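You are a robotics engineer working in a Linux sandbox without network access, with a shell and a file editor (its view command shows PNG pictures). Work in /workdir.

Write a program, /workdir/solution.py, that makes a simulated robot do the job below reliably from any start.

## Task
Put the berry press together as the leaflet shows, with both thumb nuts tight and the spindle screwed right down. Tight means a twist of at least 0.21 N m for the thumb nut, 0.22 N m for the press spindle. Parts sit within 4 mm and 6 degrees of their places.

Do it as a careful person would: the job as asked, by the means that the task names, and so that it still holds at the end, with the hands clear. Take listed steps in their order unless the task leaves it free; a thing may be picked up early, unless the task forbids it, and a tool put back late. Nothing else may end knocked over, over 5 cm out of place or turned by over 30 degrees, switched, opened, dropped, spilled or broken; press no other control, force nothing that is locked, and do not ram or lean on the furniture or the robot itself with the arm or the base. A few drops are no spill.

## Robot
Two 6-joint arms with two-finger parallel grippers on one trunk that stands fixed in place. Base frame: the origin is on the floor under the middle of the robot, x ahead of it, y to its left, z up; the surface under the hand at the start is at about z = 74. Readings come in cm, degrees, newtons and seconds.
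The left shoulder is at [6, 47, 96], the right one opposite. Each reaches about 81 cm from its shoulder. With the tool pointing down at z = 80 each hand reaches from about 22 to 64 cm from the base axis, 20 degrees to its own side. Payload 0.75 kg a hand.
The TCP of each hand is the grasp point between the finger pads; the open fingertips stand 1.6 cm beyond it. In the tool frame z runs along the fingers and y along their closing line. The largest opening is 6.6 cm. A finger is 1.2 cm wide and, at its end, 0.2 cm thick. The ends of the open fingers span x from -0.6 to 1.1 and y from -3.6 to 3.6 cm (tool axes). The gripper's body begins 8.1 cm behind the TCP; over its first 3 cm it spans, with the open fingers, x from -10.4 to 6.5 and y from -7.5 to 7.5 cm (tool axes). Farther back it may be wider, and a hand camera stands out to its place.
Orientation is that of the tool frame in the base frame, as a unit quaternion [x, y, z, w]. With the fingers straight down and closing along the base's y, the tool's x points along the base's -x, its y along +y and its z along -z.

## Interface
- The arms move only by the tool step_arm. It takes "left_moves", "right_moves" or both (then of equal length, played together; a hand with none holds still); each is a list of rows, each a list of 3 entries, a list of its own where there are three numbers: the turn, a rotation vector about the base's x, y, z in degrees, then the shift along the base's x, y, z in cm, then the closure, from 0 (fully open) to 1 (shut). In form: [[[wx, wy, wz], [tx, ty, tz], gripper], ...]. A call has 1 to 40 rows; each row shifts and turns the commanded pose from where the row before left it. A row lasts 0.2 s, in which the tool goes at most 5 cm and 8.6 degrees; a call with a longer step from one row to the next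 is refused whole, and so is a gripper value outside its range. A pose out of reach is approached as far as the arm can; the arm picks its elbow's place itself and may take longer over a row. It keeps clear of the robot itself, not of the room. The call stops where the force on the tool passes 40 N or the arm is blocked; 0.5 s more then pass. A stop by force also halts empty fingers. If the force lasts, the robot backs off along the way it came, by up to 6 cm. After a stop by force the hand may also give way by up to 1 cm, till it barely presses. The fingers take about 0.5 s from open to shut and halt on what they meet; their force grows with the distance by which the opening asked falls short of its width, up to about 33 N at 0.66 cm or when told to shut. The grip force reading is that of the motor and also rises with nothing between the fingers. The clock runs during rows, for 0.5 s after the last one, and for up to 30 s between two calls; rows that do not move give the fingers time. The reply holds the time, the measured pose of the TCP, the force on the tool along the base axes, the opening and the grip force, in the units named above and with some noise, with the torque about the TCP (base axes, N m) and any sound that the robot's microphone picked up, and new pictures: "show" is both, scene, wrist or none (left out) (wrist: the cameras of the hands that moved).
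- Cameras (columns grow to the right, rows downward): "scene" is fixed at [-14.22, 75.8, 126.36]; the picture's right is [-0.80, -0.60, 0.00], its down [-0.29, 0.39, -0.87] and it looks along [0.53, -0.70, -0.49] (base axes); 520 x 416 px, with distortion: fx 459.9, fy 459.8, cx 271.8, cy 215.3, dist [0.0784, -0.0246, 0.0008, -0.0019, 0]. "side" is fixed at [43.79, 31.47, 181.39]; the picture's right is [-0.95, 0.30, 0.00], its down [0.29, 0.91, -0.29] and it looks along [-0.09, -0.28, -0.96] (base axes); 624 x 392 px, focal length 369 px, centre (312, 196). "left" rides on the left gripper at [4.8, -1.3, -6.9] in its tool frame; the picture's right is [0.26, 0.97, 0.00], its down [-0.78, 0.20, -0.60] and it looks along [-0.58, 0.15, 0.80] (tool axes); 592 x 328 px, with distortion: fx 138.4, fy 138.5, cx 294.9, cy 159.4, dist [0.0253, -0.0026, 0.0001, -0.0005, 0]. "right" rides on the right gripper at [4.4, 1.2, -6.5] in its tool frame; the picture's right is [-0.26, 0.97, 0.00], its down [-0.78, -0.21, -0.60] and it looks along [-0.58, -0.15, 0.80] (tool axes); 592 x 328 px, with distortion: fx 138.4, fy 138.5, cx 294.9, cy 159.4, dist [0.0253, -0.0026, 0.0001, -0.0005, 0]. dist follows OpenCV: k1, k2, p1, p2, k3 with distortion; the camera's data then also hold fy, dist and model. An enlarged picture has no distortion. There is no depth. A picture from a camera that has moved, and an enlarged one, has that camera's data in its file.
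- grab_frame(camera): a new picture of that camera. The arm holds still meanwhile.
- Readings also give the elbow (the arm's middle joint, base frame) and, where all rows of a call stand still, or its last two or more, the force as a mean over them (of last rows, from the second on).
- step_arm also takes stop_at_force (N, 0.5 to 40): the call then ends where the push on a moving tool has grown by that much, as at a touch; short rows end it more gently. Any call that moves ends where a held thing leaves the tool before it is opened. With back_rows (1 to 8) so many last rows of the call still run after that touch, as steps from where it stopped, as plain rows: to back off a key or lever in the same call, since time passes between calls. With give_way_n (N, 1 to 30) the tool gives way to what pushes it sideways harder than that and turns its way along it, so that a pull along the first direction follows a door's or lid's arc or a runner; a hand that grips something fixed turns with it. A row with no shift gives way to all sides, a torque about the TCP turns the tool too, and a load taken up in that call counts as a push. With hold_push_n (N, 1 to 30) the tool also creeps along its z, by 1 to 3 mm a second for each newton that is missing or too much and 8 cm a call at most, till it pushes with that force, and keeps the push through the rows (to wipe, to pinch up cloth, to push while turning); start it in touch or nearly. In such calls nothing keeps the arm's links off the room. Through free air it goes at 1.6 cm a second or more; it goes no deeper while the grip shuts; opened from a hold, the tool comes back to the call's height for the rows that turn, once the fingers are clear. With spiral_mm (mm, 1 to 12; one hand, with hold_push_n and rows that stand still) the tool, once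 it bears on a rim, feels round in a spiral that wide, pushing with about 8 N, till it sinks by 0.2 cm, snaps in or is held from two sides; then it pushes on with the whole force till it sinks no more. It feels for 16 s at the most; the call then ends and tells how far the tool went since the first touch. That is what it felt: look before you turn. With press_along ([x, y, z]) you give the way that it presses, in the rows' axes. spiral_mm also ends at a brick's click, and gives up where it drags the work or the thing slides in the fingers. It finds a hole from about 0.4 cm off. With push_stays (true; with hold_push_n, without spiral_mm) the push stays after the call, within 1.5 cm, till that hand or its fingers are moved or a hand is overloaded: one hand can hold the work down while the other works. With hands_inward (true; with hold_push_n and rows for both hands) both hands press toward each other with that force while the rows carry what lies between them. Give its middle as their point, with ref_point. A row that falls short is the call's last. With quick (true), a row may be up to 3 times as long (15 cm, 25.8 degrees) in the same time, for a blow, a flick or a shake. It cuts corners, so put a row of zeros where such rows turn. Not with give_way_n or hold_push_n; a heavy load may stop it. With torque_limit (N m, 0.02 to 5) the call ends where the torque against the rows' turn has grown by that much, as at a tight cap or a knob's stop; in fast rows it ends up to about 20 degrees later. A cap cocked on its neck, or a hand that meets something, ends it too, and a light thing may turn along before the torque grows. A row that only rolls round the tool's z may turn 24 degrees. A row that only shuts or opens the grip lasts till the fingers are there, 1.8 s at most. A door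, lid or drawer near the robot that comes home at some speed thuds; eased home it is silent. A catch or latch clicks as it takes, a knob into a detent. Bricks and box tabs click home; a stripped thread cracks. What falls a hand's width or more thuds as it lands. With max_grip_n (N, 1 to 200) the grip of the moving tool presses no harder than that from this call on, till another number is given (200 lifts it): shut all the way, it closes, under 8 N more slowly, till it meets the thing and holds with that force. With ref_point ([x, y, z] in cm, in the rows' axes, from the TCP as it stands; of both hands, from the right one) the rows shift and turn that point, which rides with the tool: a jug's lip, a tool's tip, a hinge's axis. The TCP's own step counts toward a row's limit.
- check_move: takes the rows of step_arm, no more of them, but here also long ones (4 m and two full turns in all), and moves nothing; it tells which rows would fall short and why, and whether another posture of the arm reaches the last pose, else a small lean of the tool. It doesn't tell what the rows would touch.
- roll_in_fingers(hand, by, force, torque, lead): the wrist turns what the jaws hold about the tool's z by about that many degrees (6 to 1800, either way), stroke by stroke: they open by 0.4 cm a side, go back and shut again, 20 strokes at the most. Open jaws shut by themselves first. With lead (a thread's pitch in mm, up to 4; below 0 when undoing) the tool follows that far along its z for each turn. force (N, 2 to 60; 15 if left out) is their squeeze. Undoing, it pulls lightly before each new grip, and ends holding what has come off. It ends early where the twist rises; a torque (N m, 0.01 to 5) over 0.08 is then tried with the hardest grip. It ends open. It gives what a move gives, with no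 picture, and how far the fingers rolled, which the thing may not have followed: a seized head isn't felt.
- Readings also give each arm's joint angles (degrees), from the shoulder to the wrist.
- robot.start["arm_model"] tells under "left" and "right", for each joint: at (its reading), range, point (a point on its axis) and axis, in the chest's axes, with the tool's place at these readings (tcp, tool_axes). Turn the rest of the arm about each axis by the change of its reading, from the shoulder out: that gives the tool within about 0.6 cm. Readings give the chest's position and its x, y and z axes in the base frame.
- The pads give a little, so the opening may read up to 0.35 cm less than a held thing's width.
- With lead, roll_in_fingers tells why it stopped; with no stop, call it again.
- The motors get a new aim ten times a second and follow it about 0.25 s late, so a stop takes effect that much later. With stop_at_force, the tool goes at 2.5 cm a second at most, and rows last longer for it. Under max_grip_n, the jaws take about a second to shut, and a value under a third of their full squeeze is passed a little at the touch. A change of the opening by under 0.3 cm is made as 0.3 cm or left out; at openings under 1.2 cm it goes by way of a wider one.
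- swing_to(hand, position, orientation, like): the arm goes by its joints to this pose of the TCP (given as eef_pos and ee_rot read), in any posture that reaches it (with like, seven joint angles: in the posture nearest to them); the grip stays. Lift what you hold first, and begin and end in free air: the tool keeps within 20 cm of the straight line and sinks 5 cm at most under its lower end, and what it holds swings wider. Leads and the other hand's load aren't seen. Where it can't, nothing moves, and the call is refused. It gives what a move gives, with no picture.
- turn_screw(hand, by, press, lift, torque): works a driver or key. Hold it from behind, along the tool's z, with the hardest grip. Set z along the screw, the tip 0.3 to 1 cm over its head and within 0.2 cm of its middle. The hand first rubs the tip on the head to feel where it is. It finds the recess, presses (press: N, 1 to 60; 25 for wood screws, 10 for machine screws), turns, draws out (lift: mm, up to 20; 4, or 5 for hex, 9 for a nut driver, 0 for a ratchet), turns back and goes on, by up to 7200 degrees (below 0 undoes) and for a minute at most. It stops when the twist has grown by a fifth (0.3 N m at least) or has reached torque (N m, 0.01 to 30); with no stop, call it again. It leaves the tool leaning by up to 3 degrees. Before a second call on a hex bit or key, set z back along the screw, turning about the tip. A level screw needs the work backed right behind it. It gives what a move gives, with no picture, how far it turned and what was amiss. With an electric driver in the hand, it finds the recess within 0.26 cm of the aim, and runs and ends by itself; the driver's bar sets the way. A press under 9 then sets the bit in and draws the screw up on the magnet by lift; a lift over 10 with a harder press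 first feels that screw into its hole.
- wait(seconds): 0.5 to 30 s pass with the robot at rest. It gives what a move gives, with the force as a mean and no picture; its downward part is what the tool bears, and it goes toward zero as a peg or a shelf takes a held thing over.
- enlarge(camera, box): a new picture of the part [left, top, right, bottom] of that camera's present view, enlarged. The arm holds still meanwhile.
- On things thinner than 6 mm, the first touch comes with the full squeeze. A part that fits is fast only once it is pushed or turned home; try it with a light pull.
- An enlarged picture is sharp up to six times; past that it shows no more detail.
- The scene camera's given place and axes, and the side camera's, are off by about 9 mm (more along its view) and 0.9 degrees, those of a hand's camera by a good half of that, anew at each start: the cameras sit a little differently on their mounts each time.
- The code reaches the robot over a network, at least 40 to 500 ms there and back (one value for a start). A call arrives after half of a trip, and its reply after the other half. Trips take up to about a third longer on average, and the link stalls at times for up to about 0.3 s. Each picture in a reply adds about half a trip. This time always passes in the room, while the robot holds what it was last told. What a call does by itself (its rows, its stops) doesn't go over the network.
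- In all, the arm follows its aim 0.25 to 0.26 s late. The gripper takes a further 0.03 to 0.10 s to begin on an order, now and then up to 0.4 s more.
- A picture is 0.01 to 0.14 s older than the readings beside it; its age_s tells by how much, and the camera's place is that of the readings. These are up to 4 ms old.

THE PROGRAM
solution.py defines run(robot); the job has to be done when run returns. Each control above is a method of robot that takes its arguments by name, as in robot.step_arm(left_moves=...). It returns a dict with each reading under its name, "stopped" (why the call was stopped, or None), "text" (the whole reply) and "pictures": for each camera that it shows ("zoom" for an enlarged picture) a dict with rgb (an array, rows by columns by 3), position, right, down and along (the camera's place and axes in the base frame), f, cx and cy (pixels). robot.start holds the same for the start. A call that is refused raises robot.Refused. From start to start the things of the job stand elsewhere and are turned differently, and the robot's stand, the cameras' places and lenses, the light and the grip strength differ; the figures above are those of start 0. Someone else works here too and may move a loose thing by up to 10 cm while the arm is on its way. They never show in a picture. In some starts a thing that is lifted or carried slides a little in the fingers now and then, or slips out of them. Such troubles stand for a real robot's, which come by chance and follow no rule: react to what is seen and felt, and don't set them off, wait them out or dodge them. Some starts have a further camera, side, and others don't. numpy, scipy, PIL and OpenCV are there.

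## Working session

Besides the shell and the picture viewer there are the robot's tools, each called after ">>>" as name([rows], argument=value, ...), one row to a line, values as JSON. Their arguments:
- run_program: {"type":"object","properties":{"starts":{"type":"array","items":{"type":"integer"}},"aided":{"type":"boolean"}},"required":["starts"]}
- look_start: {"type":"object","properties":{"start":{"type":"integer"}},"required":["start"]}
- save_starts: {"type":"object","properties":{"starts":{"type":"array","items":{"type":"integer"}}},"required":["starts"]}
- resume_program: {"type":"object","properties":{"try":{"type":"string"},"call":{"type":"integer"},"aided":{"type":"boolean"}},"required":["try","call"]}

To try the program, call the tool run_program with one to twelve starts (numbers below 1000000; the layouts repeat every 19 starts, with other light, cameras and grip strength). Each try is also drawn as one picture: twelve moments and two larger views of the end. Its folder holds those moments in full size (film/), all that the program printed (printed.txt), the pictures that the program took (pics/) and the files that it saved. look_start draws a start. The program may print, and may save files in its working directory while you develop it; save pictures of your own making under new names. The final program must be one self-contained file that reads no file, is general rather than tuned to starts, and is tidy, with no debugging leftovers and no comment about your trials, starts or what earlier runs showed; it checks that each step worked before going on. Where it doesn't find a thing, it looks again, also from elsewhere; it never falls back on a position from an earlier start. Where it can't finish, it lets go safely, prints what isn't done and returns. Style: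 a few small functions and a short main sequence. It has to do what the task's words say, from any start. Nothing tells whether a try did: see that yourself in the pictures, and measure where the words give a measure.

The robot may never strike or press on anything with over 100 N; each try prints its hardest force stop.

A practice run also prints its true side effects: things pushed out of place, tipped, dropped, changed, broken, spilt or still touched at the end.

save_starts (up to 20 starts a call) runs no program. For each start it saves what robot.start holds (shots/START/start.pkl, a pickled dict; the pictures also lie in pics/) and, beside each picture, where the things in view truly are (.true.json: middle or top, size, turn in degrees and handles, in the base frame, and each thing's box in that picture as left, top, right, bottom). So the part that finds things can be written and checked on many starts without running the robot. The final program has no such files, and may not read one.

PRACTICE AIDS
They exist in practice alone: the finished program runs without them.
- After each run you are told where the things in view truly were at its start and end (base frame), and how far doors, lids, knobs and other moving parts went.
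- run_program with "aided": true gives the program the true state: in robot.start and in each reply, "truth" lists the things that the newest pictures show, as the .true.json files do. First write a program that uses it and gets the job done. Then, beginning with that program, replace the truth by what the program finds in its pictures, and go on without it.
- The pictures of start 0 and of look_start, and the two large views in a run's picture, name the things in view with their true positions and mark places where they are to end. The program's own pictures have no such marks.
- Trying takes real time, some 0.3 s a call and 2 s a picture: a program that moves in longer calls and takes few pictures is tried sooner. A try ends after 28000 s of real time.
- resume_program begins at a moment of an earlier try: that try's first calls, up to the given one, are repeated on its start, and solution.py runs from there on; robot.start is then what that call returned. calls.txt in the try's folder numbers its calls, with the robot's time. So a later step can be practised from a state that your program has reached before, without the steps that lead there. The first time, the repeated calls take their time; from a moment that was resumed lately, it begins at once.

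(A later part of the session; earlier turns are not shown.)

```bash
cd /workdir/dev; cat core.py world.py
```

```text
from collections import namedtuple

import cv2
import numpy as np
from scipy.spatial import cKDTree
from scipy.spatial.transform import Rotation


# ------------------------------------------------------------------ poses (4 x 4; cm and degrees)

def shift(x=0., y=0., z=0.):
    T = np.eye(4)
    T[:3, 3] = x, y, z
    return T


def motion(steps):
    """Poses from steps: a shift and a rotation vector."""
    steps = np.array(steps, float)
    T = np.tile(np.eye(4), steps.shape[:-1] + (1, 1))
    T[..., :3, :3] = Rotation.from_rotvec(steps[..., 3:], degrees=True).as_matrix()
    T[..., :3, 3] = steps[..., :3]
    return T


def turn(axis, angles):
    """Turns about the x (0), y (1) or z (2) axis."""
    c, s = np.cos(np.radians(angles)), np.sin(np.radians(angles))
    i, j = (axis + 1) % 3, (axis + 2) % 3
    T = np.tile(np.eye(4), np.shape(angles) + (1, 1))
    T[..., i, i], T[..., i, j], T[..., j, i], T[..., j, j] = c, -s, s, c
    return T


def rx(angles): return turn(0, angles)
def ry(angles): return turn(1, angles)
def rz(angles): return turn(2, angles)


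inv, norm = np.linalg.inv, np.linalg.norm
UP = np.array([0., 0., 1.])


def unit(v):
    return v / (norm(v, axis=-1, keepdims=True) + 1e-12)


def carry(T, points):
    return np.asarray(points, float) @ np.swapaxes(T[..., :3, :3], -1, -2) + (T[:3, 3] if T.ndim == 2 else T[..., None, :3, 3])


def gap(A, B):
    """The step (world axes) from pose A to pose B."""
    between = Rotation.from_matrix(B[..., :3, :3] @ np.swapaxes(A[..., :3, :3], -1, -2))
    return np.concatenate([B[..., :3, 3] - A[..., :3, 3], between.as_rotvec(degrees=True)], -1)


def nudge(T, steps):
    """Pose T after steps in world axes."""
    U = motion(steps) @ T
    U[..., :3, 3] = T[..., :3, 3] + np.asarray(steps)[..., :3]
    return U


def lean(T):
    """Angle between a pose's z and the vertical."""
    return np.degrees(np.arccos(np.clip(T[..., 2, 2], -1, 1)))


def heading(T):
    return np.degrees(np.arctan2(T[1, 0] - T[0, 1], T[0, 0] + T[1, 1]))


def grid(*axes):
    return np.stack(np.meshgrid(*axes, indexing='ij'), -1).reshape(-1, len(axes))


def span(half, step):
    n = int(np.ceil(half / step - 1e-9))
    return np.arange(-n, n + 1) * step


def spread(shifts, turns, frame=shift()):
    """Covariance of a step with these deviations along and about a frame's axes."""
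    change = gap(shift(), frame @ motion(np.eye(6) / 100) @ inv(frame)).T * 100
    return change * np.r_[np.ones(3) * shifts, np.ones(3) * turns] ** 2 @ change.T


# ------------------------------------------------------------------ shapes

COLOUR = dict(  # of a side, of a top
    oak=((180, 130, 80), (225, 185, 130)), beech=((190, 155, 110), (230, 200, 150)), board=((110, 85, 65), (135, 100, 82)), table=((88, 112, 94),) * 2,
    blue=((45, 60, 75), (90, 112, 138)), steel=((65, 68, 70), (215, 215, 215)), brass=((160, 125, 35), (230, 195, 80)),
    dark=((40, 40, 42),) * 2, hole=((40, 28, 20),) * 2, rod=((100, 88, 80),) * 2, bright=((205, 205, 208),) * 2,
    shade=((50, 58, 68),) * 2)


class Solid:
    """A convex body spanned over a stack of rings of points."""

    def __init__(self, stuff, rings, smooth=False):
        rings = np.asarray(rings, float)
        self.stuff, self.points = stuff, rings.reshape(-1, 3)
        self.centre = self.points.mean(0)
        self.radius = norm(self.points - self.centre, axis=1).max()
        after = np.roll(rings, -1, 1)
        sides = np.cross(after[1:] - rings[:-1], rings[1:] - after[:-1])
        caps = np.cross(rings[[0, -1]], after[[0, -1]]).sum(1)
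        normals = unit(np.vstack([sides.reshape(-1, 3), caps]))
        on = np.vstack([rings[:-1].reshape(-1, 3), rings[[0, -1], 0]])
        self.normals = normals * np.sign(((on - self.centre) * normals).sum(1))[:, None]
        self.offsets = (self.normals * on).sum(1)
        m, n = rings.shape[:2]
        face = np.arange((m - 1) * n).reshape(m - 1, n)
        below, above = np.vstack([np.full(n, face.size), face]), np.vstack([face, np.full(n, face.size + 1)])
        self.a = np.vstack([self.points, rings[:-1].reshape(-1, 3)])
        self.b = np.vstack([after.reshape(-1, 3), rings[1:].reshape(-1, 3)])
        self.faces = np.c_[np.r_[below.ravel(), face.ravel()], np.r_[above.ravel(), np.roll(face, 1, 1).ravel()]]
        self.crease = np.r_[np.ones(m * n, bool), np.full(face.size, not smooth)]


def block(stuff, levels, at=shift()):
    """levels: (half x, half y, z) from the bottom up."""
    return Solid(stuff, carry(at, [[(x, y, z), (-x, y, z), (-x, -y, z), (x, -y, z)] for x, y, z in levels]))


def box(stuff, xs, ys, zs):
    return block(stuff, [(np.ptp(xs) / 2, np.ptp(ys) / 2, z) for z in zs], shift(np.mean(xs), np.mean(ys)))


def lathe(stuff, levels, at=shift(), n=24):
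    """levels: (radius, z) from the bottom up."""
    a, k = np.arange(n) * 2 * np.pi / n, 2 / (1 + np.cos(np.pi / n))
    return Solid(stuff, carry(at, [np.c_[k * r * np.cos(a), k * r * np.sin(a), np.full(n, z)] for r, z in levels]), True)


def ring(stuff, profile, n=8):
    """A ring of n straight walls with this cross-section (distance from the axis, z)."""
    t = np.tan(np.pi / n)
    return [Solid(stuff, carry(rz(360 * k / n), [[(r, s * t * r, z) for r, z in profile] for s in (-1, 1)])) for k in range(n)]


class Model:
    """Solids that move together, with their edges (from a to b) and a cloud of points along these."""

    def __init__(self, solids):
        self.solids = solids
        self.a, self.b, self.crease = (np.concatenate([getattr(s, k) for s in solids]) for k in ('a', 'b', 'crease'))
        self.normals = np.concatenate([s.normals[s.faces] for s in solids])
        self.centres, self.radii = np.array([s.centre for s in solids]), np.array([s.radius for s in solids])
        dense = np.vstack([np.linspace(a, b, int(norm(b - a) / 0.4) + 2) for a, b in zip(self.a, self.b)])
        self.cloud = dense[np.unique(np.round(dense / 0.5), axis=0, return_index=True)[1]]
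        self.low, self.high = self.a.min(0), self.a.max(0)
        self.middle, self.corners = (self.low + self.high) / 2, grid(*np.c_[self.low, self.high])


def cast(scene, eye, rays):
    """Depth, colour, index in the scene (a list of model and pose) and gloss of what each ray from the eye meets first."""
    depth, colour, which, glossy = np.full(len(rays), 1e3), np.zeros((len(rays), 3)), np.full(len(rays), -1), np.zeros(len(rays), bool)
    for index, (model, T) in enumerate(scene):
        origin, ways = carry(inv(T), eye), rays @ T[:3, :3]
        to = model.centres - origin
        near = (to * to).sum(1) - (ways @ to.T) ** 2 < model.radii ** 2
        for k in np.flatnonzero(near.any(0)):
            solid, i = model.solids[k], np.flatnonzero(near[:, k])
            slope = ways[i] @ solid.normals.T
            t = (solid.offsets - solid.normals @ origin) / np.where(slope == 0, 1e-9, slope)
            entries = np.where(slope < 0, t, -1e9)
            entry = entries.max(1)
            hit = (entry < np.where(slope >= 0, t, 1e9).min(1)) & (entry > 0) & (entry < depth[i] - 1e-4)
            lit = np.clip(solid.normals[entries[hit].argmax(1)] @ T[2, :3], 0, 1) ** 4
            i = i[hit]
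            depth[i], which[i], colour[i], glossy[i] = entry[hit], index, np.c_[1 - lit, lit] @ COLOUR[solid.stuff], solid.stuff == 'brass'
    return depth, colour, which, glossy


# ------------------------------------------------------------------ edges in pictures

Edges = namedtuple('Edges', 'thing point along step')


def balance(across):
    """Weights by which edges of each direction count about alike, however long they are."""
    way = np.round(np.arctan2(across[:, 1], across[:, 0]) * 6 / np.pi).astype(int) % 6
    weight = (np.bincount(way)[way] + len(way) / 20 + 2) ** -0.7
    return weight / weight.sum()


class View:
    """A picture without distortion. `read` is the camera's pose as given, `pose` as believed."""

    def __init__(self, picture):
        self.f = np.array([picture['f'], picture.get('fy', picture['f'])])
        self.c = np.array([picture['cx'], picture['cy']]) - 0.5
        rgb = np.ascontiguousarray(picture['rgb'])
        self.size, valid = np.array(rgb.shape[1::-1]), np.ones(rgb.shape[:2], np.uint8)
        if picture.get('dist') is not None:
            K = np.array([[self.f[0], 0, self.c[0]], [0, self.f[1], self.c[1]], [0, 0, 1]])
            maps = cv2.initUndistortRectifyMap(K, np.array(picture['dist'], float), None, K, tuple(self.size), cv2.CV_32FC1)
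            rgb = cv2.remap(rgb, *maps, cv2.INTER_CUBIC, borderMode=cv2.BORDER_REPLICATE)
            valid = cv2.remap(valid, *maps, cv2.INTER_NEAREST)
        self.valid = cv2.erode(np.pad(valid, 1), np.ones((7, 7)))
        self.rgb, self.maps = cv2.GaussianBlur(rgb.astype(np.float32), (0, 0), 0.8), {}
        self.read = shift(*picture['position'])
        self.read[:3, :3] = Rotation.from_matrix(np.c_[picture['right'], picture['down'], picture['along']]).as_matrix()
        self.pose = self.read

    def project(self, points):
        p = carry(inv(self.pose), points)
        return p[..., :2] / np.maximum(p[..., 2:], 0.05) * self.f + self.c

    def rays(self, pixels):
        return unit(np.c_[(pixels - self.c) / self.f, np.ones(len(pixels))]) @ self.pose[:3, :3].T

    def inside(self, pixels):
        u, v = np.clip(pixels + 1.5, 0, self.size + 1).astype(int).T
        return self.valid[v, u] > 0

    def colours(self, pixels):
        return cv2.remap(self.rgb, pixels.astype(np.float32), None, cv2.INTER_LINEAR, borderMode=cv2.BORDER_REPLICATE)

    def frame(self, points, most):
        """The box to enlarge, by `most` times at the most, so that it holds these points."""
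        pixels = np.clip(self.project(points), 0, self.size)
        half = self.size / 2 * np.clip(((np.ptp(pixels, axis=0) + 16) / self.size).max(), 1 / most, 1)
        middle = np.clip((pixels.min(0) + pixels.max(0)) / 2, half, self.size - half)
        return np.round(np.r_[middle - half, middle + half]).astype(int).tolist()

    def across(self, point, along):
        """The normals of edges in the picture."""
        return unit(self.project(point + 0.01 * along) - self.project(point))[:, ::-1] * [1, -1]

    def outline(self, scene, wanted, spacing=4):
        """Points on the visible edges of the wanted things, with the step of colour to be expected at each.

        The picture supplies the brightness of what is glossy, and the colour of what lies far behind an edge."""
        eye, found = self.pose[:3, 3], []
        for index in wanted:
            model, T = scene[index]
            front = np.einsum('efk,ek->ef', model.normals, carry(inv(T), eye) - model.a) > 0
            edge = np.where(model.crease, front.any(1), front[:, 0] != front[:, 1])
            a, b = carry(T, model.a[edge]), carry(T, model.b[edge])
            depth = np.maximum(((a + b) / 2 - eye) @ self.pose[:3, 2], 4)
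            length = np.minimum(norm(self.project(a) - self.project(b), axis=1), 2 * norm(a - b, axis=1) * self.f[0] / depth)
            total = np.r_[0, np.cumsum(length)]
            marks = np.arange(spacing / 2, total[-1], spacing)
            k = np.searchsorted(total, marks) - 1
            found.append((np.full(len(k), index), a[k] + ((marks - total[k]) / length[k])[:, None] * (b - a)[k], unit(b - a)[k]))
        thing, point, along = (np.concatenate(x) for x in zip(*found))
        keep = self.inside(self.project(point)) & ((point - eye) @ self.pose[:3, 2] > 3.5)
        thing, point, along = thing[keep], point[keep], along[keep]
        pixel, across = self.project(point), self.across(point, along)
        beside = np.vstack([self.rays(pixel + s * across) for s in (-0.05, 0.05, -1.2, 1.2)])
        depth, colour, which, glossy = (x.reshape(4, len(point), *x.shape[1:]) for x in cast(scene, eye, beside))
        distance = norm(point - eye, axis=1)
        aside = np.array([[-1], [1], [-1], [1]]) * np.where(glossy, 1 + 0.15 * self.f[0] / distance, 6)
        seen = self.colours(pixel + aside[..., None] * across) if len(point) else colour
        colour[glossy] *= np.clip(seen[glossy, :1] / colour[glossy, :1], 0.3, 1.3)
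        colour = np.where(((which <= 0) & (depth > distance + 12))[..., None], seen, colour)
        step = colour[1] - colour[0]
        keep = (np.abs(depth[:2].min(0) - distance) < 0.15) & (norm(step, axis=1) > 18)
        keep &= norm(step - colour[3] + colour[2], axis=1) < 0.6 * norm(step, axis=1)
        return Edges(thing[keep], point[keep], along[keep], step[keep])

    def match(self, edges, reach):
        """For each edge point: the normal, how many pixels along it the picture has that edge, and a weight."""
        across = self.across(edges.point, edges.along)
        comb = grid(np.arange(-reach - 2, reach + 3), [-1.3, 0, 1.3])
        pixels = self.project(edges.point)[:, None] + comb @ np.stack([across, across[:, ::-1] * [1, -1]], 1)
        colour = self.colours(pixels).reshape(len(across), -1, 3, 3).mean(2)
        change = np.einsum('ntc,nc->nt', colour[:, 2:] - colour[:, :-2], unit(edges.step))
        strength = 2 * change / (colour[:, 2:] + colour[:, :-2] + 60).mean(2)
        worth = np.minimum(strength[:, 1:-1], 0.5) * (change[:, 1:-1] >= change[:, :-2]) * (change[:, 1:-1] > change[:, 2:])
        t = np.arange(-reach, reach + 1)
        i, k = np.arange(len(across)), (worth * np.exp(-(t / reach) ** 2)).argmax(1)
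        before, peak, after = change[i, k], change[i, k + 1], change[i, k + 2]
        miss = t[k] + np.clip(0.5 * (before - after) / np.minimum(before - 2 * peak + after, -1e-6), -0.5, 0.5)
        return across, miss, np.clip((worth[i, k] - 0.05) / 0.2, 0, 1)

    def pull(self, point, across, frame):
        """Pixels that edge points move along their normals per step in a frame's axes."""
        p = carry(inv(self.pose), point)
        g = across * self.f / p[:, 2:]
        way = np.c_[g, -(g * p[:, :2]).sum(1) / p[:, 2]] @ self.pose[:3, :3].T @ frame[:3, :3]
        return np.c_[way, np.radians(np.cross(carry(inv(frame), point), way))]

    def edge_map(self, tint, sector, scale):
        """A shrunken map of how strong a step of this tint and direction is near each pixel."""
        if (tint, scale) not in self.maps:
            small = cv2.resize(self.rgb, None, fx=scale, fy=scale, interpolation=cv2.INTER_AREA)
            tinted, level = small @ unit(np.array(tint, np.float32)), 4 * small.mean(2) + 120
            self.maps[tint, scale] = [cv2.Sobel(tinted, -1, *d) / level for d in ((1, 0), (0, 1))]
        if (tint, sector, scale) not in self.maps:
            (gx, gy), c, s = self.maps[tint, scale], float(np.cos(sector * np.pi / 8)), float(np.sin(sector * np.pi / 8))
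            strength = np.clip((gx * c + gy * s - 1.2 * np.abs(gy * c - gx * s)) * 1000, 0, 255).astype(np.uint8)
            self.maps[tint, sector, scale] = np.pad(cv2.GaussianBlur(cv2.dilate(strength, np.ones((3, 3))), (3, 3), 0.7), 1)
        return self.maps[tint, sector, scale]

    def rate(self, edges, moves, slack):
        """How well the edges lie on the picture's, to within `slack` pixels, after each of the moves."""
        if not len(edges.point):
            return np.zeros(len(moves))
        across, scale = self.across(edges.point, edges.along), min(1., 2. / slack)
        sectors = np.round(np.arctan2(across[:, 1], across[:, 0]) * 8 / np.pi) % 16
        tints = np.round(edges.step / np.abs(edges.step).max(1, keepdims=True))
        keys, key_of = np.unique(np.c_[tints, sectors].astype(int), axis=0, return_inverse=True)
        maps = np.array([self.edge_map(tuple(key[:3]), key[3], scale) for key in keys])
        K = np.diag([*self.f * scale, 1])
        K[:2, 2] = (self.c + 0.5) * scale + 1
        cameras = (K @ (inv(self.pose) @ moves)[:, :3]).astype(np.float32)
        points, weights, scores = np.c_[edges.point, np.ones(len(across))].T.astype(np.float32), np.float32(balance(across) / 255), []
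        for chunk in np.array_split(cameras, 1 + len(moves) * len(across) // 200000):
            p = chunk @ points
            u, v = (np.clip(p[:, i] / np.maximum(p[:, 2], 0.1), 0, maps.shape[2 - i] - 1).astype(np.int32) for i in (0, 1))
            scores.append(maps[key_of.ravel(), v, u] @ weights)
        return np.concatenate(scores)
from core import *


# ------------------------------------------------------------------ the press
# The world's frame has its origin on the board, where the middle of the press's base belongs.

BOARD_X, BOARD_Y, TABLE_Z = (-19, 11), (-39, 39), -1.2
RACK = [shift(-7.5 + 7 * i, 17 + 5.5 * j) @ rz(-90) for j in range(4) for i in range(2)]
POST_STANDS = [shift(7.5, 20), shift(7.5, 28)]
HOLDER = shift(5, -33)
RODS = [shift(y=8.6), shift(y=-8.6)]
ROD_TOP, BEAM_TOP = 16.4, 15


def base_solids():
    """The tray with its pockets, the rods on their blocks and the spout."""
    solids = [lathe('shade', [(7.09, 0.3), (7.09, 2.02)], n=32), lathe('blue', [(3.63, 1.9), (3.63, 2.03)])]
    solids += ring('blue', [(6.87, 0.3), (7.19, 0.3), (7.19, 2.51), (6.87, 2.51)], 32)
    solids += ring('steel', [(5.25, 2), (5.76, 2), (5.76, 3.81), (5.37, 3.81), (5.25, 3.56)])
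    solids += ring('steel', [(3.33, 2), (3.75, 2), (3.75, 3.56), (3.63, 3.81), (3.33, 3.81)])
    c, s = np.cos(np.pi / 8), np.sin(np.pi / 8)
    wedge = [[(w / s, 0, z), (5.4, (w - 5.4 * s) / c, z), (5.4, (5.4 * s - w) / c, z)] for w, z in ((1.29, 2), (1.29, 3.56), (1.41, 3.81))]
    solids += [Solid('steel', carry(rz(22.5 + 45 * k), wedge)) for k in range(8)]
    for rod in RODS:
        solids += [block('blue', [(2.14, 1.78, 0), (2.14, 1.78, 1.95)], rod), lathe('rod', [(0.39, 1.95), (0.39, 15.05)], rod, 16),
                   lathe('bright', [(0.39, 15.05), (0.39, 16.15), (0.3, ROD_TOP)], rod, 16)]
    return solids + [box('blue', (-9.97, -7.1), (-1.11, 1.11), (1.13, 2.07))]


def rack_solids():
    """The staves' racks and the spindle's holder."""
    return [lathe('oak', [(1.7, 0), (1.7, 3.2)], HOLDER), lathe('hole', [(0.7, 3.1), (0.7, 3.205)], HOLDER),
            *(block('oak', [(1.3, 1.85, 0), (1.3, 1.85, 1.38)], slot) for slot in RACK),
            *(block('hole', [(0.75, 1.3, 1.3), (0.75, 1.3, 1.385)], slot) for slot in RACK)]


STANDS = Model(rack_solids())
BOARD = Model([box('board', BOARD_X, BOARD_Y, (TABLE_Z, 0))])
TABLE = Model([box('table', (-150, 150), (-200, 200), (-3, TABLE_Z))])
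PLATFORM = Model([box('dark', (-20, 18), (-60, 60), (77.5, 83.5))])  # the robot's own, in its base frame
GROUND = [(TABLE, shift()), (BOARD, shift()), (STANDS, shift())]


def floor_at(points):
    """Height of the board or the table under these points."""
    x, y = points[..., 0], points[..., 1]
    return np.where((x > BOARD_X[0]) & (x < BOARD_X[1]) & (np.abs(y) < BOARD_Y[1]), 0, TABLE_Z)


# ------------------------------------------------------------------ the gripper (tool axes)

PAD_X, TIP_Z, WIDEST = 0.3, 1.65, 6.6
BODY = [((-1.8, 2.3), (-7.5, 7.5), (-10.7, -8.1)), ((-2.9, 3.5), (-5, 5), (-10.7, -9.7)),  # rail and its plate,
        ((2.5, 6.3), (-2.6, 2.6), (-10.8, -6.6)), ((-10.4, 0), (-2.4, 2.4), (-15.5, -8.8)),  # the two cameras,
        ((-3, 3), (-3, 3), (-24, -10))]                                                    # the wrist
BODY_MODEL = Model([box('dark', *limits) for limits in BODY])
LIMB = Model([box('dark', (-5, 5), (-4, 4), (-5, 33))])


def finger(side):
    """Its end, and the rest."""
    rings = [[(x, side * y, z) for x, y in ((x0, inner), (x1, inner), (x1, outer), (x0, outer))] for x0, x1, inner, outer, z in
             ((-0.2, 0.81, 0, 0.115, TIP_Z), (-1.98, 1.9, 0.49, 2.28, -3.52), (-2.6, 3.2, 0.6, 2.9, -5), (-2.4, 3, 0.6, 2.9, -8.1))]
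    return Model([Solid('dark', rings[:2])]), Model([Solid('dark', rings[1:3]), Solid('dark', rings[2:])])


FINGERS = [(finger(side)[piece], side) for piece in (0, 1) for side in (1, -1)]


def gripper_room(points, opening):
    """About how far points (tool axes) are from the gripper; its body counts as 5 mm larger."""
    x, y, z = points[..., 0], np.abs(points[..., 1]), points[..., 2]
    back, out = np.minimum(TIP_Z - z, 6.5), y - opening / 2
    room = np.maximum(np.maximum(np.abs(z + 3.2) - 4.85, np.abs(x - PAD_X) - 0.6 - 0.2 * back - 0.02 * back ** 2), np.maximum(-out, out - 0.2 - 0.38 * back))
    for (x0, x1), (_, y1), (z0, z1) in BODY:
        room = np.minimum(room, np.maximum(np.maximum(np.maximum(x0 - x, x - x1), np.maximum(z0 - z, z - z1)), y - y1) - 0.5)
    return room


def open_room(points):
    """How far points are from the board, the table and the leaflet that leans behind them."""
    x, y, z = np.moveaxis(points, -1, 0)
    return np.minimum(z - floor_at(points), 13.5 + 0.55 * z + 2 * np.maximum(-26 - y, 0) - x)


def tool_room(tools, openings, cloud):
    """The least distance from the gripper to its surroundings, for each tool pose."""
    openings = np.broadcast_to(openings, len(tools))
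    tips = grid([-0.3, 0.9], [-0.5, 0.5], [TIP_Z]) * np.c_[np.ones(len(tools)), openings + 0.4, np.ones(len(tools))][:, None]
    room = np.minimum(open_room(carry(tools, tips)).min(1), open_room(carry(tools, BODY_MODEL.a[:, :3])).min(1) - 0.3)
    for i, (tool, opening) in enumerate(zip(tools, openings)):
        if room[i] > 0:
            points = (cloud - tool[:3, 3]) @ tool[:3, :3]
            near = points[(points[:, 2] < 3) & (np.abs(points[:, 1]) < 9)]
            room[i] = gripper_room(near, opening).min(initial=room[i])
    return room


# ------------------------------------------------------------------ the parts


class Spot:
    """Where a part is let go (on the base or in the world), how far it slides down to get there, and how little that is liked.

    turns: the ways in which it may be turned there, if these are more than its look-alikes."""

    def __init__(self, place, rise=0., cost=0., on=None, turns=None):
        self.place, self.rise, self.cost, self.on, self.turns = place, rise, cost, on, turns

    @property
    def pose(self):
        return self.on.pose @ self.place if self.on else self.place


PLAY = 0.8  # the fingers open this much wider than what they take


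class Kind:
    """A sort of part: its shape, how often it repeats in a turn, how it rests on a flat, and its grasps.

    rests: (turn, cost of putting it down so; None: never). holds: (frame whose y is the closing line, width, its distance past the TCP, cost)."""

    def __init__(self, name, weight, solids, repeats, rests, holds):
        self.name, self.weight, self.model, self.round = name, weight, Model(solids), repeats > 2
        inner = [(s.centre + 0.75 * (point - s.centre), s.stuff) for s in solids if s.stuff != 'hole' for point in Model([s]).cloud]
        self.samples, stuffs = map(np.array, zip(*(inner[int(k)] for k in np.linspace(0, len(inner) - 1, 60))))
        self.stuffs, self.stuff_of = np.unique(stuffs, return_inverse=True)
        self.foot = self.model.corners * [0.85, 0.85, 0] * (name in ('hoop', 'beam'))
        self.turns = rz(np.arange(repeats) * 360 / repeats)
        self.rests = [self.grounded(T) for T, _ in rests]
        self.parks = [(self.grounded(T), cost) for T, cost in rests if cost is not None]
        tilts = ry(np.arange(0, 360, 7.5))
        grasps = np.concatenate([frame @ tilts @ shift(-PAD_X, 0, -depth) for frame, _, depth, _ in holds])
        widths, costs = (np.repeat([hold[k] for hold in holds], len(tilts)) for k in (1, 3))
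        free = gripper_room(carry(inv(grasps), self.model.cloud), widths[:, None] + 0.3).min(1) > 0.1
        self.grasps, self.widths, self.costs = grasps[free], widths[free], costs[free]

    def grounded(self, T):
        return shift(z=-carry(T, self.model.a)[:, 2].min()) @ T

    def nearest(self, pose, to):
        """Of the poses that look the same as `pose`, the one that is turned most like `to`."""
        if not self.round:
            alike = pose @ self.turns
            return alike[np.einsum('nij,ij->n', alike[:, :3, :3], to[:3, :3]).argmax()]
        return pose @ rz(heading(inv(pose) @ to))


def bore(radius, height, at=shift()):
    return lathe('hole', [(radius, -0.005), (radius, height + 0.005)], at, 16)


STAVE = Kind('stave', 0.2, [block('oak', [(0.7, 1.25, 0), (0.7, 1.25, 6.38)]), block('oak', [(0.38, 1.25, 6.38), (0.38, 1.25, 7.65), (0.13, 1.05, 8.2)])],
             2, [(shift(), 2), (rx(90), None), (ry(90), None)],
             [(shift(z=5.6) @ rz(90), 1.4, 0.8, 0), (shift(z=7.2) @ rz(90), 0.76, 1.0, 0.5), (shift(z=5.6), 2.5, 0.8, 0.3), (shift(z=7.0), 2.5, 1.0, 0.6)])
HOOP = Kind('hoop', 0.5, ring('steel', [(4.94, 0), (5.47, 0), (5.47, 1.6), (4.94, 1.6)]) + [box('steel', (s * 5.4, s * 8.07), (-0.68, 0.68), (0, 1.6)) for s in (-1, 1)],
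            2, [(shift(), 0)], [(shift(x, 0, 0.95), 1.36, 1.05, 0) for x in (-6.7, 6.7)])
RAM = Kind('ram', 0.6, [lathe('beech', [(2.85, 0), (3.19, 0.34), (3.19, 1.4)], n=32), lathe('beech', [(1.2, 1.4), (1.2, 9.5)])],
           24, [(shift(), 0), (ry(102), None)], [(shift(z=8.2), 2.4, 0.7, 0), (shift(z=6), 2.4, 0.7, 0.3)])
POST = Kind('post', 0.3, [lathe('oak', [(1.2, 0), (1.2, 11)]), bore(0.44, 11)],
            24, [(shift(), 0), (ry(90), None)], [(shift(z=z), 2.4, 0.4, cost) for z, cost in ((9.5, 0.3), (7.5, 0), (5.5, 0.1))])
BEAM = Kind('beam', 4.6, [box('blue', (-1.6, 1.6), (-10.2, 10.2), (0, 2)), bore(0.65, 2)] + [bore(0.47, 2, rod) for rod in RODS],
            2, [(shift(), 0), (ry(90), None)],
            [(shift(0, y, 1.1) @ rz(90), 3.2, 0.9, (y / 2) ** 2) for y in span(4, 2)] + [(shift(z=1.5) @ rz(90), 3.2, 1.05, 2)]
            + [(shift(x, 0, 1) @ rx(90), 2, 0.9, 0) for x in (-0.7, 0.7)])
NUT = Kind('nut', 0.2, [lathe('brass', [(0.78, 0), (0.78, 0.5)]), lathe('brass', [(1.42, 0.5), (1.42, 1.6)]), bore(0.4, 1.6)],
           24, [(shift(), 0), (ry(90), 3), (ry(180), None)], [(shift(z=1.05), 2.84, 1.0, 0)])
SPINDLE = Kind('spindle', 0.5, [block('beech', [(3, 0.55, 5.2), (3.2, 0.75, 5.4), (3.2, 0.75, 6.8), (3, 0.55, 7)]), lathe('bright', [(1.1, 3.05), (1.1, 5.2)]),
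                           lathe('bright', [(0.3, 0), (0.59, 0.68), (0.59, 3.05)], n=16)],
               2, [(rx(90), 1)], [(shift(z=6.2), 1.5, 0.95, 0), (shift(z=3.6) @ rz(90), 2.2, 0.9, 0.3)]
               + [(shift(x, 0, 6.1) @ rx(90), 1.8, 1.1, 1) for x in (-2.5, 2.5)])

BASE = Kind('base', 0, base_solids(), 1, [], [(shift(-8.9, 0, 1.6), 2.22, 0.8, 0)])

SEATS = {  # on the base, in the leaflet's order: poses, and how far the part slides down
    STAVE: ([rz(45 * k) @ shift(4.5, 0, 2) for k in range(8)], 1.8),
    HOOP: ([shift(z=8.38)], 1.8),
    RAM: ([shift(z=2)], 8.2),
    POST: ([rod @ shift(z=2) for rod in RODS], ROD_TOP - 2),
    BEAM: ([shift(z=BEAM_TOP - 2)], ROD_TOP - BEAM_TOP + 2),
    NUT: ([rod @ shift(z=ROD_TOP - 0.6) for rod in RODS], 0.6),
    SPINDLE: ([shift(z=BEAM_TOP - 1.2)], 1.2)}
THREADS = {NUT: (0.15, BEAM_TOP), SPINDLE: (0.25, BEAM_TOP - 3.05)}  # the pitch, and the height at which the part is tight
ANY_WAY = rz(np.arange(0, 360, 15))
SOCKETS = {STAVE: [Spot(slot, 1.4) for slot in RACK], SPINDLE: [Spot(HOLDER @ shift(z=0.15), 3.05, turns=ANY_WAY)]}


class Part:
    """doubt: the covariance of a step in the part's own axes. stray: the step by which a running fit has moved it.

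    seat: its spot in the press, once it is there."""

    def __init__(self, kind, pose, doubt):
        self.kind, self.pose, self.doubt, self.stray, self.seat = kind, pose, 0, np.zeros(6), None
        self.loosen(doubt)

    def loosen(self, doubt):
        told = np.r_[np.ones(5), not self.kind.round]
        self.doubt = (self.doubt + doubt) * np.outer(told, told)

    @property
    def middle(self):
        return carry(self.pose, self.kind.model.middle)

    @property
    def corners(self):
        return carry(self.pose, self.kind.model.corners)

    @property
    def cloud(self):
        return carry(self.pose, self.kind.model.cloud)

    def depth_in(self, spots):
        """How far the part reaches into one of these spots."""
        feet = [(self.pose[:3, 3] - spot.pose[:3, 3], spot.rise) for spot in spots if lean(self.pose) < 25]
        return max([0] + [rise - z for (x, y, z), rise in feet if np.hypot(x, y) < 1.2])
```

```bash
cd /workdir/dev; cat arm.py plan.py
```

```text
from world import *


# ------------------------------------------------------------------ one arm
# Joints: waist, shoulder (from upright), elbow (from straight), forearm roll, wrist pitch, wrist roll.

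STIFFNESS = 2.3                                            # of shoulder and elbow, N m per degree
STICTION = np.array([0.13, 0.95, 0.42, 0.1, 0.12, 0.1])  # how far a joint's aim must lead it before it moves
DRAG = np.array([0, -0.33, -0.03, 0, 0, 0])                # the lead in the middle of that band


class Mishap(Exception):
    """Something went wrong that is worth another try."""


def ease(s):
    s = np.clip(s, 0, 1)
    return s * s * (3 - 2 * s)


class Hand:
    """An arm with its gripper and camera, in the world's frame.

    errors: true less read, as learnt from the pictures: six joints, the shoulder's place, a step of the camera's mount."""

    def __init__(self, robot, side, base):
        self.robot, self.side, self.base = robot, side, base
        model = robot.start['arm_model'][side]
        points = np.array(model['point'] + [model['tcp']])[[1, 3, 5, 7]]
        self.shoulder, self.lengths = points[0] + robot.start['chest position'], norm(np.diff(points, axis=0), axis=1)
        self.first_doubt = np.diag(np.square([1.5, 1.5, 2, 4, 3, 4, 1.2, 1.2, 0.6, 0, 0, 0, 0, 0, 0]))
        self.errors, self.doubt = np.zeros(15), self.first_doubt + np.diag(np.square([0] * 9 + [0.35, 0.35, 0.6, 0.4, 0.4, 0.4]))
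        self.stray, self.closure, self.load, self.hold, self.hop = np.zeros(15), 0., None, None, None
        self.read = self.aim = self.solve(self.read_pose(robot.start))
        self.drift = 10
        self.note(robot.start)
        self.mount = inv(self.read_pose(robot.start)) @ View(robot.start['pictures'][side]).read
        self.lens = View(robot.start['pictures'][side])

    # -- kinematics in the robot's base frame, and in the world's

    def chain(self, q):
        upper, fore, hand = self.lengths
        waist, shoulder, elbow, roll, pitch, twist = np.moveaxis(q, -1, 0)
        return shift(*self.shoulder) @ rz(waist) @ ry(shoulder) @ shift(z=upper) @ ry(elbow) @ shift(z=fore) @ rz(roll) @ ry(pitch) @ shift(z=hand) @ rz(twist)

    def solve(self, T):
        upper, fore, hand = self.lengths
        x, y, z = np.moveaxis(T[..., :3, 3] - hand * T[..., :3, 2] - self.shoulder, -1, 0)
        elbow = np.arccos(np.clip((x * x + y * y + z * z - upper ** 2 - fore ** 2) / (2 * upper * fore), -1, 1))
        shoulder = np.arctan2(np.hypot(x, y), z) - np.arctan2(fore * np.sin(elbow), upper + fore * np.cos(elbow))
        R = ry(-np.degrees(shoulder + elbow)) @ rz(-np.degrees(np.arctan2(y, x))) @ T
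        return np.degrees(np.stack([np.arctan2(y, x), shoulder, elbow, np.arctan2(R[..., 1, 2], R[..., 0, 2]),
                                    np.arccos(np.clip(R[..., 2, 2], -1, 1)), np.arctan2(R[..., 2, 1], -R[..., 2, 0])], -1))

    def tool_at(self, read, errors=None):
        errors = self.errors if errors is None else errors
        return self.base @ shift(*errors[6:9]) @ self.chain(read + errors[:6])

    def camera_at(self, read, errors=None):
        errors = self.errors if errors is None else errors
        return self.tool_at(read, errors) @ self.mount @ motion(errors[9:])

    def joints_for(self, tools):
        """The readings at which the tool truly has these poses."""
        return self.solve(inv(self.base @ shift(*self.errors[6:9])) @ tools) - self.errors[:6]

    def slopes(self, pose_at):
        """Steps of the tool or the camera, in its own axes, per unit of each error."""
        moved = np.array([pose_at(self.read, self.errors + 0.01 * e) for e in np.eye(15)])
        return gap(shift(), inv(pose_at(self.read)) @ moved).T / 0.01

    @property
    def pose(self):
        return self.tool_at(self.read)

    def strain(self, tools):
        """How awkward these tool poses are for the arm; infinite where it can't hold them well."""
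        _, shoulder, elbow, roll, pitch, twist = np.moveaxis(self.joints_for(tools), -1, 0)
        cost = (np.maximum(48 - elbow, 0) / 16) ** 2 + ((180 - lean(tools)) / 40) ** 2 + (roll / 60) ** 2 + (20 / pitch) ** 2 + (twist / 150) ** 4
        fine = (elbow > 26) & (elbow < 135) & (shoulder < 77) & (np.abs(roll) < 150) & (pitch > 16) & (pitch < 118) & (np.abs(twist) < 165)
        return np.where(fine & (lean(tools) > 95), cost, np.inf)

    # -- readings

    def read_pose(self, reply):
        T = shift(*reply[self.side + '_eef_pos'])
        T[:3, :3] = Rotation.from_quat(reply[self.side + '_ee_rot']).as_matrix()
        return T

    def moved_to(self, read):
        travel = np.abs(read - self.read).max()
        self.doubt = self.doubt + np.diag(np.square([0.1] * 6 + [0.06] * 3 + [0] * 6)) * (0.05 + travel / 30)
        self.read, self.drift = read, self.drift + (travel / 10) ** 2
        self.carry_load()

    def carry_load(self):
        if self.load:
            self.load.pose = self.pose @ self.hold

    def note(self, reply, free=True):
        """Takes a reply in. In free air the force tells how far shoulder and elbow lag, and so where the motors aim."""
        self.moved_to(self.solve(self.read_pose(reply)))
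        self.opening, self.torque = reply[self.side + '_finger_gap'], np.array(reply[self.side + '_ft_torque'])
        self.force = np.array(reply.get(self.side + '_mean force', reply[self.side + '_contact_force']))
        wrists = self.chain(self.read + np.vstack([np.zeros(6), np.eye(6) / 100])) @ [0, 0, -self.lengths[2], 1]
        weight = self.load.kind.weight if self.load else 0
        self.lead = (wrists[0] - wrists[1:])[:, :3] @ (self.force + weight * UP) * np.degrees(1) / STIFFNESS * [0, 1, 1, 0, 0, 0]
        if free:
            self.drift = (self.drift + 0.05) / (self.drift + 1.05)
            self.aim = self.aim + self.drift * (self.read + self.lead - self.aim)

    # -- moving

    def leads(self, path):
        """How far the aims have to lead on this way through joint readings."""
        reach = norm(carry(self.chain(path[-1]), [0, 0, -10])[:2] - self.shoulder[:2])
        slip, leads = np.zeros(6), []
        for step in np.diff(path, axis=0, prepend=[self.read]):
            slip = np.clip(slip + step / 0.12, -1, 1)
            leads.append((DRAG + slip * STICTION) * [1, reach / 55, 1, 1, 1, 1])
        return np.array(leads)

    def rows_to(self, aims):
        poses = self.chain(np.vstack([self.aim, aims]))
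        steps, self.aim = gap(poses[:-1], poses[1:]), aims[-1]
        parts = np.ceil(np.maximum(norm(steps[:, :3], axis=1) / 4.9, norm(steps[:, 3:], axis=1) / 8.5) + 1e-6).astype(int)
        return [[list(step[3:]), list(step[:3]), self.closure] for step in np.repeat(steps / parts[:, None], parts, axis=0)]

    def send(self, rows, free, **options):
        for first in range(0, len(rows), 40):
            reply = self.robot.step_arm(**{self.side + '_moves': rows[first:first + 40]}, **options)
            self.note(reply, free and first + 40 >= len(rows))
            if reply['stopped']:
                self.aim, self.drift = self.read + self.lead, 10
                return reply['stopped']

    def follow(self, path, free=True, **options):
        """Runs through joint readings, a row each; tells why it was stopped, if it was. free: no touch is expected."""
        stopped = self.send(self.rows_to(path + self.leads(path)) + [[[0, 0, 0], [0, 0, 0], self.closure]] * 2, free, **options)
        if stopped and self.load:
            self.note(self.robot.wait(seconds=0.6), False)
        if self.load and self.opening < self.hop.width - 0.55:
            raise Mishap(f'the {self.load.kind.name} slipped out of the fingers')
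        if stopped and free:
            raise Mishap(stopped)
        return stopped

    def line(self, *goals, pace=1.5):
        """Joint readings along straight ways from pose to pose, at about `pace` cm a row."""
        poses = [self.pose]
        for goal in goals:
            step = gap(poses[-1], goal)
            rows = int(np.ceil(max(norm(step[:3]) / pace, norm(step[3:]) / 4) + 1e-6))
            poses += list(nudge(poses[-1], ease(np.arange(1, rows + 1) / rows)[:, None] * step))
        return self.joints_for(np.array(poses[1:]))

    def off(self, goal):
        """How far the tool, or the foot of its load, is beside where this pose has it; height counts less."""
        points = carry(self.hold, self.load.kind.foot) if self.load else [[0, 0, 1]]
        return norm((carry(goal, points) - carry(self.pose, points)) * [1, 1, 0.3], axis=1).max()

    def move(self, goal, within=0.3, pace=1.5, free=True):
        """Goes straight to a pose; tries again while it is farther off than that."""
        for _ in range(4):
            self.follow(self.line(goal, pace=pace), free)
            if self.off(goal) < within:
                break

    def open_to(self, opening, at=None, **options):
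        """Moves the fingers, with the joints at rest in the middle of their friction."""
        rows = self.rows_to((self.read if at is None else self.joints_for(at)) + self.leads(self.read[None]))
        self.closure = float(np.clip(1 - opening / WIDEST, 0, 1))
        self.send(rows + [[[0, 0, 0], [0, 0, 0], self.closure]], False, **options)

    def picture(self, points=None):
        """What the hand's camera sees; enlarged to these points, if any are given."""
        if points is None:
            view = View(self.robot.grab_frame(camera=self.side)['pictures'][self.side])
        else:
            self.lens.pose = self.camera_at(self.read)
            view = View(self.robot.enlarge(camera=self.side, box=self.lens.frame(points, 5))['pictures']['zoom'])
        self.moved_to(self.solve(view.read @ inv(self.mount)))
        view.source, view.joints, view.opening, view.pose = self, self.read, self.opening, self.camera_at(self.read)
        return view

    def limbs(self):
        """The arm's bulk, as models with their poses."""
        q = self.read + self.errors[:6]
        upper = self.base @ shift(*self.shoulder + self.errors[6:9]) @ rz(q[0]) @ ry(q[1])
        return [(LIMB, upper), (LIMB, upper @ shift(z=self.lengths[0]) @ ry(q[2])), (BODY_MODEL, self.pose)]


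class Eye:
    """The fixed camera."""

    def __init__(self, robot, base):
        self.robot, self.lens = robot, View(robot.start['pictures']['scene'])
        self.pose, self.doubt, self.stray = base @ self.lens.read, spread(1.2, 1.2), np.zeros(6)

    def picture(self, points):
        self.lens.pose = self.pose
        view = View(self.robot.enlarge(camera='scene', box=self.lens.frame(points, 6))['pictures']['zoom'])
        view.source, view.pose = self, self.pose
        return view
from arm import *


# ------------------------------------------------------------------ planning

RNG = np.random.default_rng(0)
Hop = namedtuple('Hop', 'part hand grasp width source spot turn')
Hop.__doc__ = """One pick and place: the tool's pose in the part's axes, the spots from and to which it goes, and how the part is turned there."""


def way_out(tools):
    """The way on which open fingers leave what lies between them: as nearly up as their closing line allows."""
    closing = tools[..., :3, 1]
    return unit(UP - closing * closing[..., 2:])


def backed(tools, distance):
    result = tools.copy()
    result[..., :3, 3] += way_out(tools) * np.asarray(distance)[..., None]
    return result


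def hover_height(kind, pose, tools):
    """How far the fingers have to back off to be clear of the part."""
    tips = tools[..., :3, 3] + TIP_Z * tools[..., :3, 2]
    return np.clip(carry(pose, kind.model.cloud)[:, 2].max() - tips[..., 2] + 1.5, 3, 8)


def levelled(kind, pose):
    """A round part's pose, spun so that its y is level."""
    side = np.cross(UP, pose[:3, 2])
    if not kind.round or norm(side) < 0.03:
        return pose
    x, y, _ = side @ pose[:3, :3]
    return pose @ rz(np.degrees(np.arctan2(-x, y)))


def in_sight(hand, tools, points):
    """The share of these points that the hand's camera has in the band between its fingers and the picture's top."""
    x, y, z = np.moveaxis(carry(inv(tools), points) - hand.mount[:3, 3], -1, 0)
    return ((x > -0.45 * z) & (x < 0.24 * z) & (np.abs(y) < 1.5 * z)).mean(-1)


def grasp_costs(hand, kind, spot, cloud):
    """For every grasp of a part on this spot: its cost, and how the part is best turned for it."""
    pose, rise, turns = spot.pose, spot.rise, kind.turns if spot.turns is None else spot.turns
    tools = pose @ turns @ kind.grasps[:, None]
    costs = hand.strain(tools) + (np.abs(tools[..., 2, 1]) / 0.5) ** 2
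    some = np.nonzero(costs < 14)
    tools, opening = tools[some], kind.widths[some[0]] + PLAY
    stages = [tools, backed(tools, 1.2), backed(tools, hover_height(kind, pose, tools)), shift(z=rise / 2 + 0.7) @ tools, shift(z=rise + 1.5) @ tools]
    cost = np.max([costs[some]] + [hand.strain(stage) for stage in (stages[2], stages[4])], axis=0)
    if spot.on:
        cost += 2 * np.maximum(1 - in_sight(hand, stages[4], carry(spot.on.pose, BASE.samples)) / 0.35, 0) ** 2
    cloud = cloud[norm(cloud - pose[:3, 3], axis=1) < 26 + rise]
    room = np.where(cost < 16, 2., 0)
    for k, stage in enumerate(stages):
        free = room > 0.1
        room[free] = np.minimum(room[free], tool_room(stage[free], opening[free], cloud))
    costs = np.full(costs.shape, np.inf)
    costs[some] = np.where(room > 0.1, cost + (0.3 / np.maximum(room, 0.1)) ** 2, np.inf)
    return costs.min(1), turns[costs.argmin(1)]


def free_places(bench, kind, rest, cloud, cost=0):
    """Spots on the board or the table, handy and clear of all else, for a part that is put down like this."""
    around, spots = cKDTree(cloud[cloud[:, 2] > -0.5, :2]), []
    places = grid(np.arange(-22, 9, 2), np.arange(-48, 49, 2))
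    places = np.c_[places, floor_at(places)]
    for yaw in [0] if kind.round and rest[2, 2] > 0.99 else range(0, 180 if rest[2, 2] > 0.99 else 360, 30):
        points = places[:, None] + carry(rz(yaw) @ rest, kind.model.cloud[::1 + len(kind.model.cloud) // 60])
        free = (np.ptp(floor_at(points * [[[[0.96]]], [[[1.04]]]]), axis=(0, 2)) == 0) & (np.abs(points[..., 0] + 7) < 17.5).all(1)
        free &= around.query(points[..., :2], distance_upper_bound=2.5)[0].min(1) > 2.5
        for handy in carry(bench.hands[0].base, [(32, y, 75) for y in (0, 0, 0, 25, -25)]):
            if free.any():
                place = places[free][(norm(places - handy, axis=1) - 3 * places[:, 2])[free].argmin()]
                free &= norm(places - place, axis=1) > 7
                spots.append(Spot(shift(*place) @ rz(yaw) @ rest, cost=cost))
    return spots


def parking(bench, kind, cloud):
    """Spots where a part can be put down, to be taken again otherwise or by the other hand."""
    spots = [spot for spot in SOCKETS.get(kind, []) if norm(cloud - carry(spot.pose, [0, 0, 5.5]), axis=1).min() > 1.6]
    for rest, cost in kind.parks:
        spots += free_places(bench, kind, rest, cloud, cost)
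    return spots


def filling_order(bench, kind):
    """The seats of this kind, ordered so that the ones that are filled first hinder the others least."""
    def cost(seat):
        filled = np.vstack([cloud] + [carry(other.pose, kind.model.cloud) for other in seats if other is not seat])
        return min(min(grasp_costs(hand, kind, seat, filled)[0] + kind.costs) for hand in bench.hands)

    seats, cloud, order = list(bench.seats[kind]), bench.cloud(*bench.loose(kind)), []
    while seats:
        order.insert(0, min(seats, key=cost))
        seats.remove(order[0])
    return order


def footprint(places):
    """A tree of the level points that the base covers at these places."""
    low = BASE.model.cloud[BASE.model.cloud[:, 2] < 2.1][::2, :2]
    return cKDTree((np.asarray(places)[:, None] + low).reshape(-1, 2))


def work_place(bench):
    """Where the base has to stand for one arm to reach all of it from above, and which parts lie on its way there."""
    def blocks(points):
        return way.query(points[:, :2], distance_upper_bound=1.3)[0].min() < 1.3

    here, options = bench.base.pose[:2, 3], []
    places = grid(np.arange(-13.5, 0.1, 0.5), span(14, 0.5))
    reach = np.array([norm(places - carry(hand.base, hand.shoulder)[:2], axis=1) for hand in bench.hands])
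    costs = (np.maximum(reach - 53, 0) ** 2 + [[0], [2]]).min(0) + 0.25 * norm(places - here, axis=1)
    for k in np.argsort(costs):
        if options and costs[k] > min(options)[0]:
            break
        way = footprint(np.linspace(here, places[k], 12))
        if not blocks(STANDS.cloud):
            options.append((costs[k] + 2 * sum(blocks(part.cloud) for part in bench.loose()), *places[k]))
    place = min(options)[1:]
    way = footprint(np.linspace(here, place, 12))
    return shift(*place), [part for part in bench.loose() if blocks(part.cloud)], way.data


def plan(bench, parts, goals, whim=0):
    """The first hop of the cheapest chain of hops that brings one of the parts to one of the goals, or None.

    whim: how much chance is added to the costs, so that a second try goes another way."""
    def add(spot, cloud):
        spots.append(spot)
        tables.append([grasp_costs(hand, kind, spot, cloud) for hand in bench.hands])

    kind, spots, tables = parts[0].kind, [], []
    cloud = bench.cloud(*bench.riders(parts[0])) if len(parts) == 1 else bench.cloud()
    for part in parts:
        add(Spot(levelled(kind, part.pose), part.depth_in(SOCKETS.get(kind, []) + goals), np.inf), bench.cloud(part))
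    ends = [np.inf] * len(parts) + [0] * len(goals)
    for batch in (lambda: goals), (lambda: parking(bench, kind, cloud)):
        for spot in batch():
            add(spot, cloud)
        costs = np.array([[table[0] for table in pair] for pair in tables])
        costs += whim * RNG.random(costs.shape)
        hops = costs[:, None] + costs + kind.costs + np.array([spot.cost + 4 for spot in spots])[:, None, None]
        cheapest, onward = hops.min((2, 3)), np.r_[ends, np.full(len(spots) - len(ends), np.inf)]
        for _ in range(2):
            onward[len(ends):] = (cheapest + onward).min(1)[len(ends):]
        totals = cheapest[:len(parts)] + onward
        if totals.min() < 10:
            break
    if np.isfinite(totals.min()):
        source, to = np.unravel_index(totals.argmin(), totals.shape)
        h, g = np.unravel_index(hops[source, to].argmin(), hops.shape[2:])
        part, taken, put = parts[source], tables[source][h][1][g], tables[to][h][1][g]
        grasp = inv(part.pose) @ spots[source].pose @ taken @ kind.grasps[g]
        return Hop(part, bench.hands[h], grasp, kind.widths[g], Spot(part.pose, spots[source].rise), spots[to], put @ kind.grasps[g] @ inv(grasp))


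def plan_stroke(bench, part):
    """A hop that only takes hold of a part on its thread, and how many degrees clockwise it can be turned in that hold."""
    kind, cloud, options = part.kind, bench.cloud(part), []
    pose = shift(*part.pose[:3, 3]) @ rz(heading(part.pose))
    for hand in bench.hands:
        for g in np.flatnonzero((lean(kind.grasps) > 141) & (kind.costs == 0)):
            tools = pose @ rz(np.arange(0, -720, -15)) @ kind.grasps[g]
            costs = np.maximum(hand.strain(tools), hand.strain(backed(tools, 2.5)))
            costs[np.tile(tool_room(tools[:24], kind.widths[g] + PLAY, cloud) < 0.2, 2)] = np.inf
            smooth = np.abs(np.diff(hand.joints_for(tools), axis=0)).max(1) < 40
            for first in range(0, 24, 24 // len(kind.turns)):
                steps = min(np.argmin(np.r_[(np.isfinite(costs[1:]) & smooth)[first:], False]), 18)
                worth = steps - (180 - lean(kind.grasps[g])) / 4 - costs[first:first + steps + 1].max() / 2
                options.append((worth, len(options), 15 * steps, Hop(part, hand, inv(pose) @ tools[first], kind.widths[g], Spot(part.pose), None, None)))
    worth, _, angle, hop = max(options)
    return (hop, angle) if np.isfinite(worth) and angle else (None, 0)


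def route(hand, goal, cloud):
    """Joint readings for a way through free air to these, raised as far as is needed to pass over things."""
    def path(rise, rows):
        s = np.arange(1, rows + 1)[:, None] / rows
        wait = 0.12 if rise else 0
        return hand.read + (goal - hand.read) * ease((s - wait) / (1 - 2 * wait)) + ease(np.minimum(s, 1 - s) / 0.3) * rise * np.array([0, -1, 0, 0, 0.4, 0])

    def room(tools):
        free = tool_room(tools, max(hand.opening, WIDEST * (1 - hand.closure)), cloud)
        if hand.load:
            points = carry(tools @ hand.hold, hand.load.kind.model.cloud[::2])
            free = np.minimum(free, np.minimum(tree.query(points, distance_upper_bound=3)[0], open_room(points)).min(1))
        return free

    tree, ends = cKDTree(cloud), hand.tool_at(np.array([hand.read, goal]))
    tried = []
    for rise in (0, 3, 6, 10, 15, 22):
        tools = hand.tool_at(path(rise, 40))
        from_ends = norm(tools[:, None, :3, 3] - ends[:, :3, 3], axis=2)
        lack = (np.minimum(1.5, (np.minimum(room(ends), 1.5) - 0.3 + 0.2 * from_ends).min(1)) - room(tools)).max()
        steps = gap(tools[:-1], tools[1:])
        tried.append((lack, rise, 1 + int(40 * max(norm(steps[:, :3], axis=1).max() / 4, norm(steps[:, 3:], axis=1).max() / 8))))
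        if lack < 0:
            break
    _, rise, rows = min(tried)
    return path(rise, max(rows, 3))


def viewpoint(hand, target, distance, cloud, slant=0):
    """Joint readings at which the hand's camera has the target in clear view, about `slant` degrees from above."""
    way, tilt, roll, extra = grid(np.arange(0, 360, 15), np.arange(0, 76, 7.5), np.arange(0, 360, 30), [0, 4, 8, 14]).T
    tools = shift(*target) @ rz(way) @ ry(180 - tilt) @ rz(roll) @ motion(np.outer(distance + extra, [0, 0, -1, 0, 0, 0])) @ ry(8) @ shift(*-hand.mount[:3, 3])
    costs = hand.strain(tools) + ((tilt - slant) / 20) ** 2 + extra / 4 + (norm(hand.joints_for(tools) - hand.read, axis=1) / 120) ** 2
    order = np.argsort(costs)[:min(300, np.isfinite(costs).sum())]
    free = order[tool_room(tools[order], WIDEST, cloud) > 3]
    return hand.joints_for(tools[free[0]]) if len(free) else None
```

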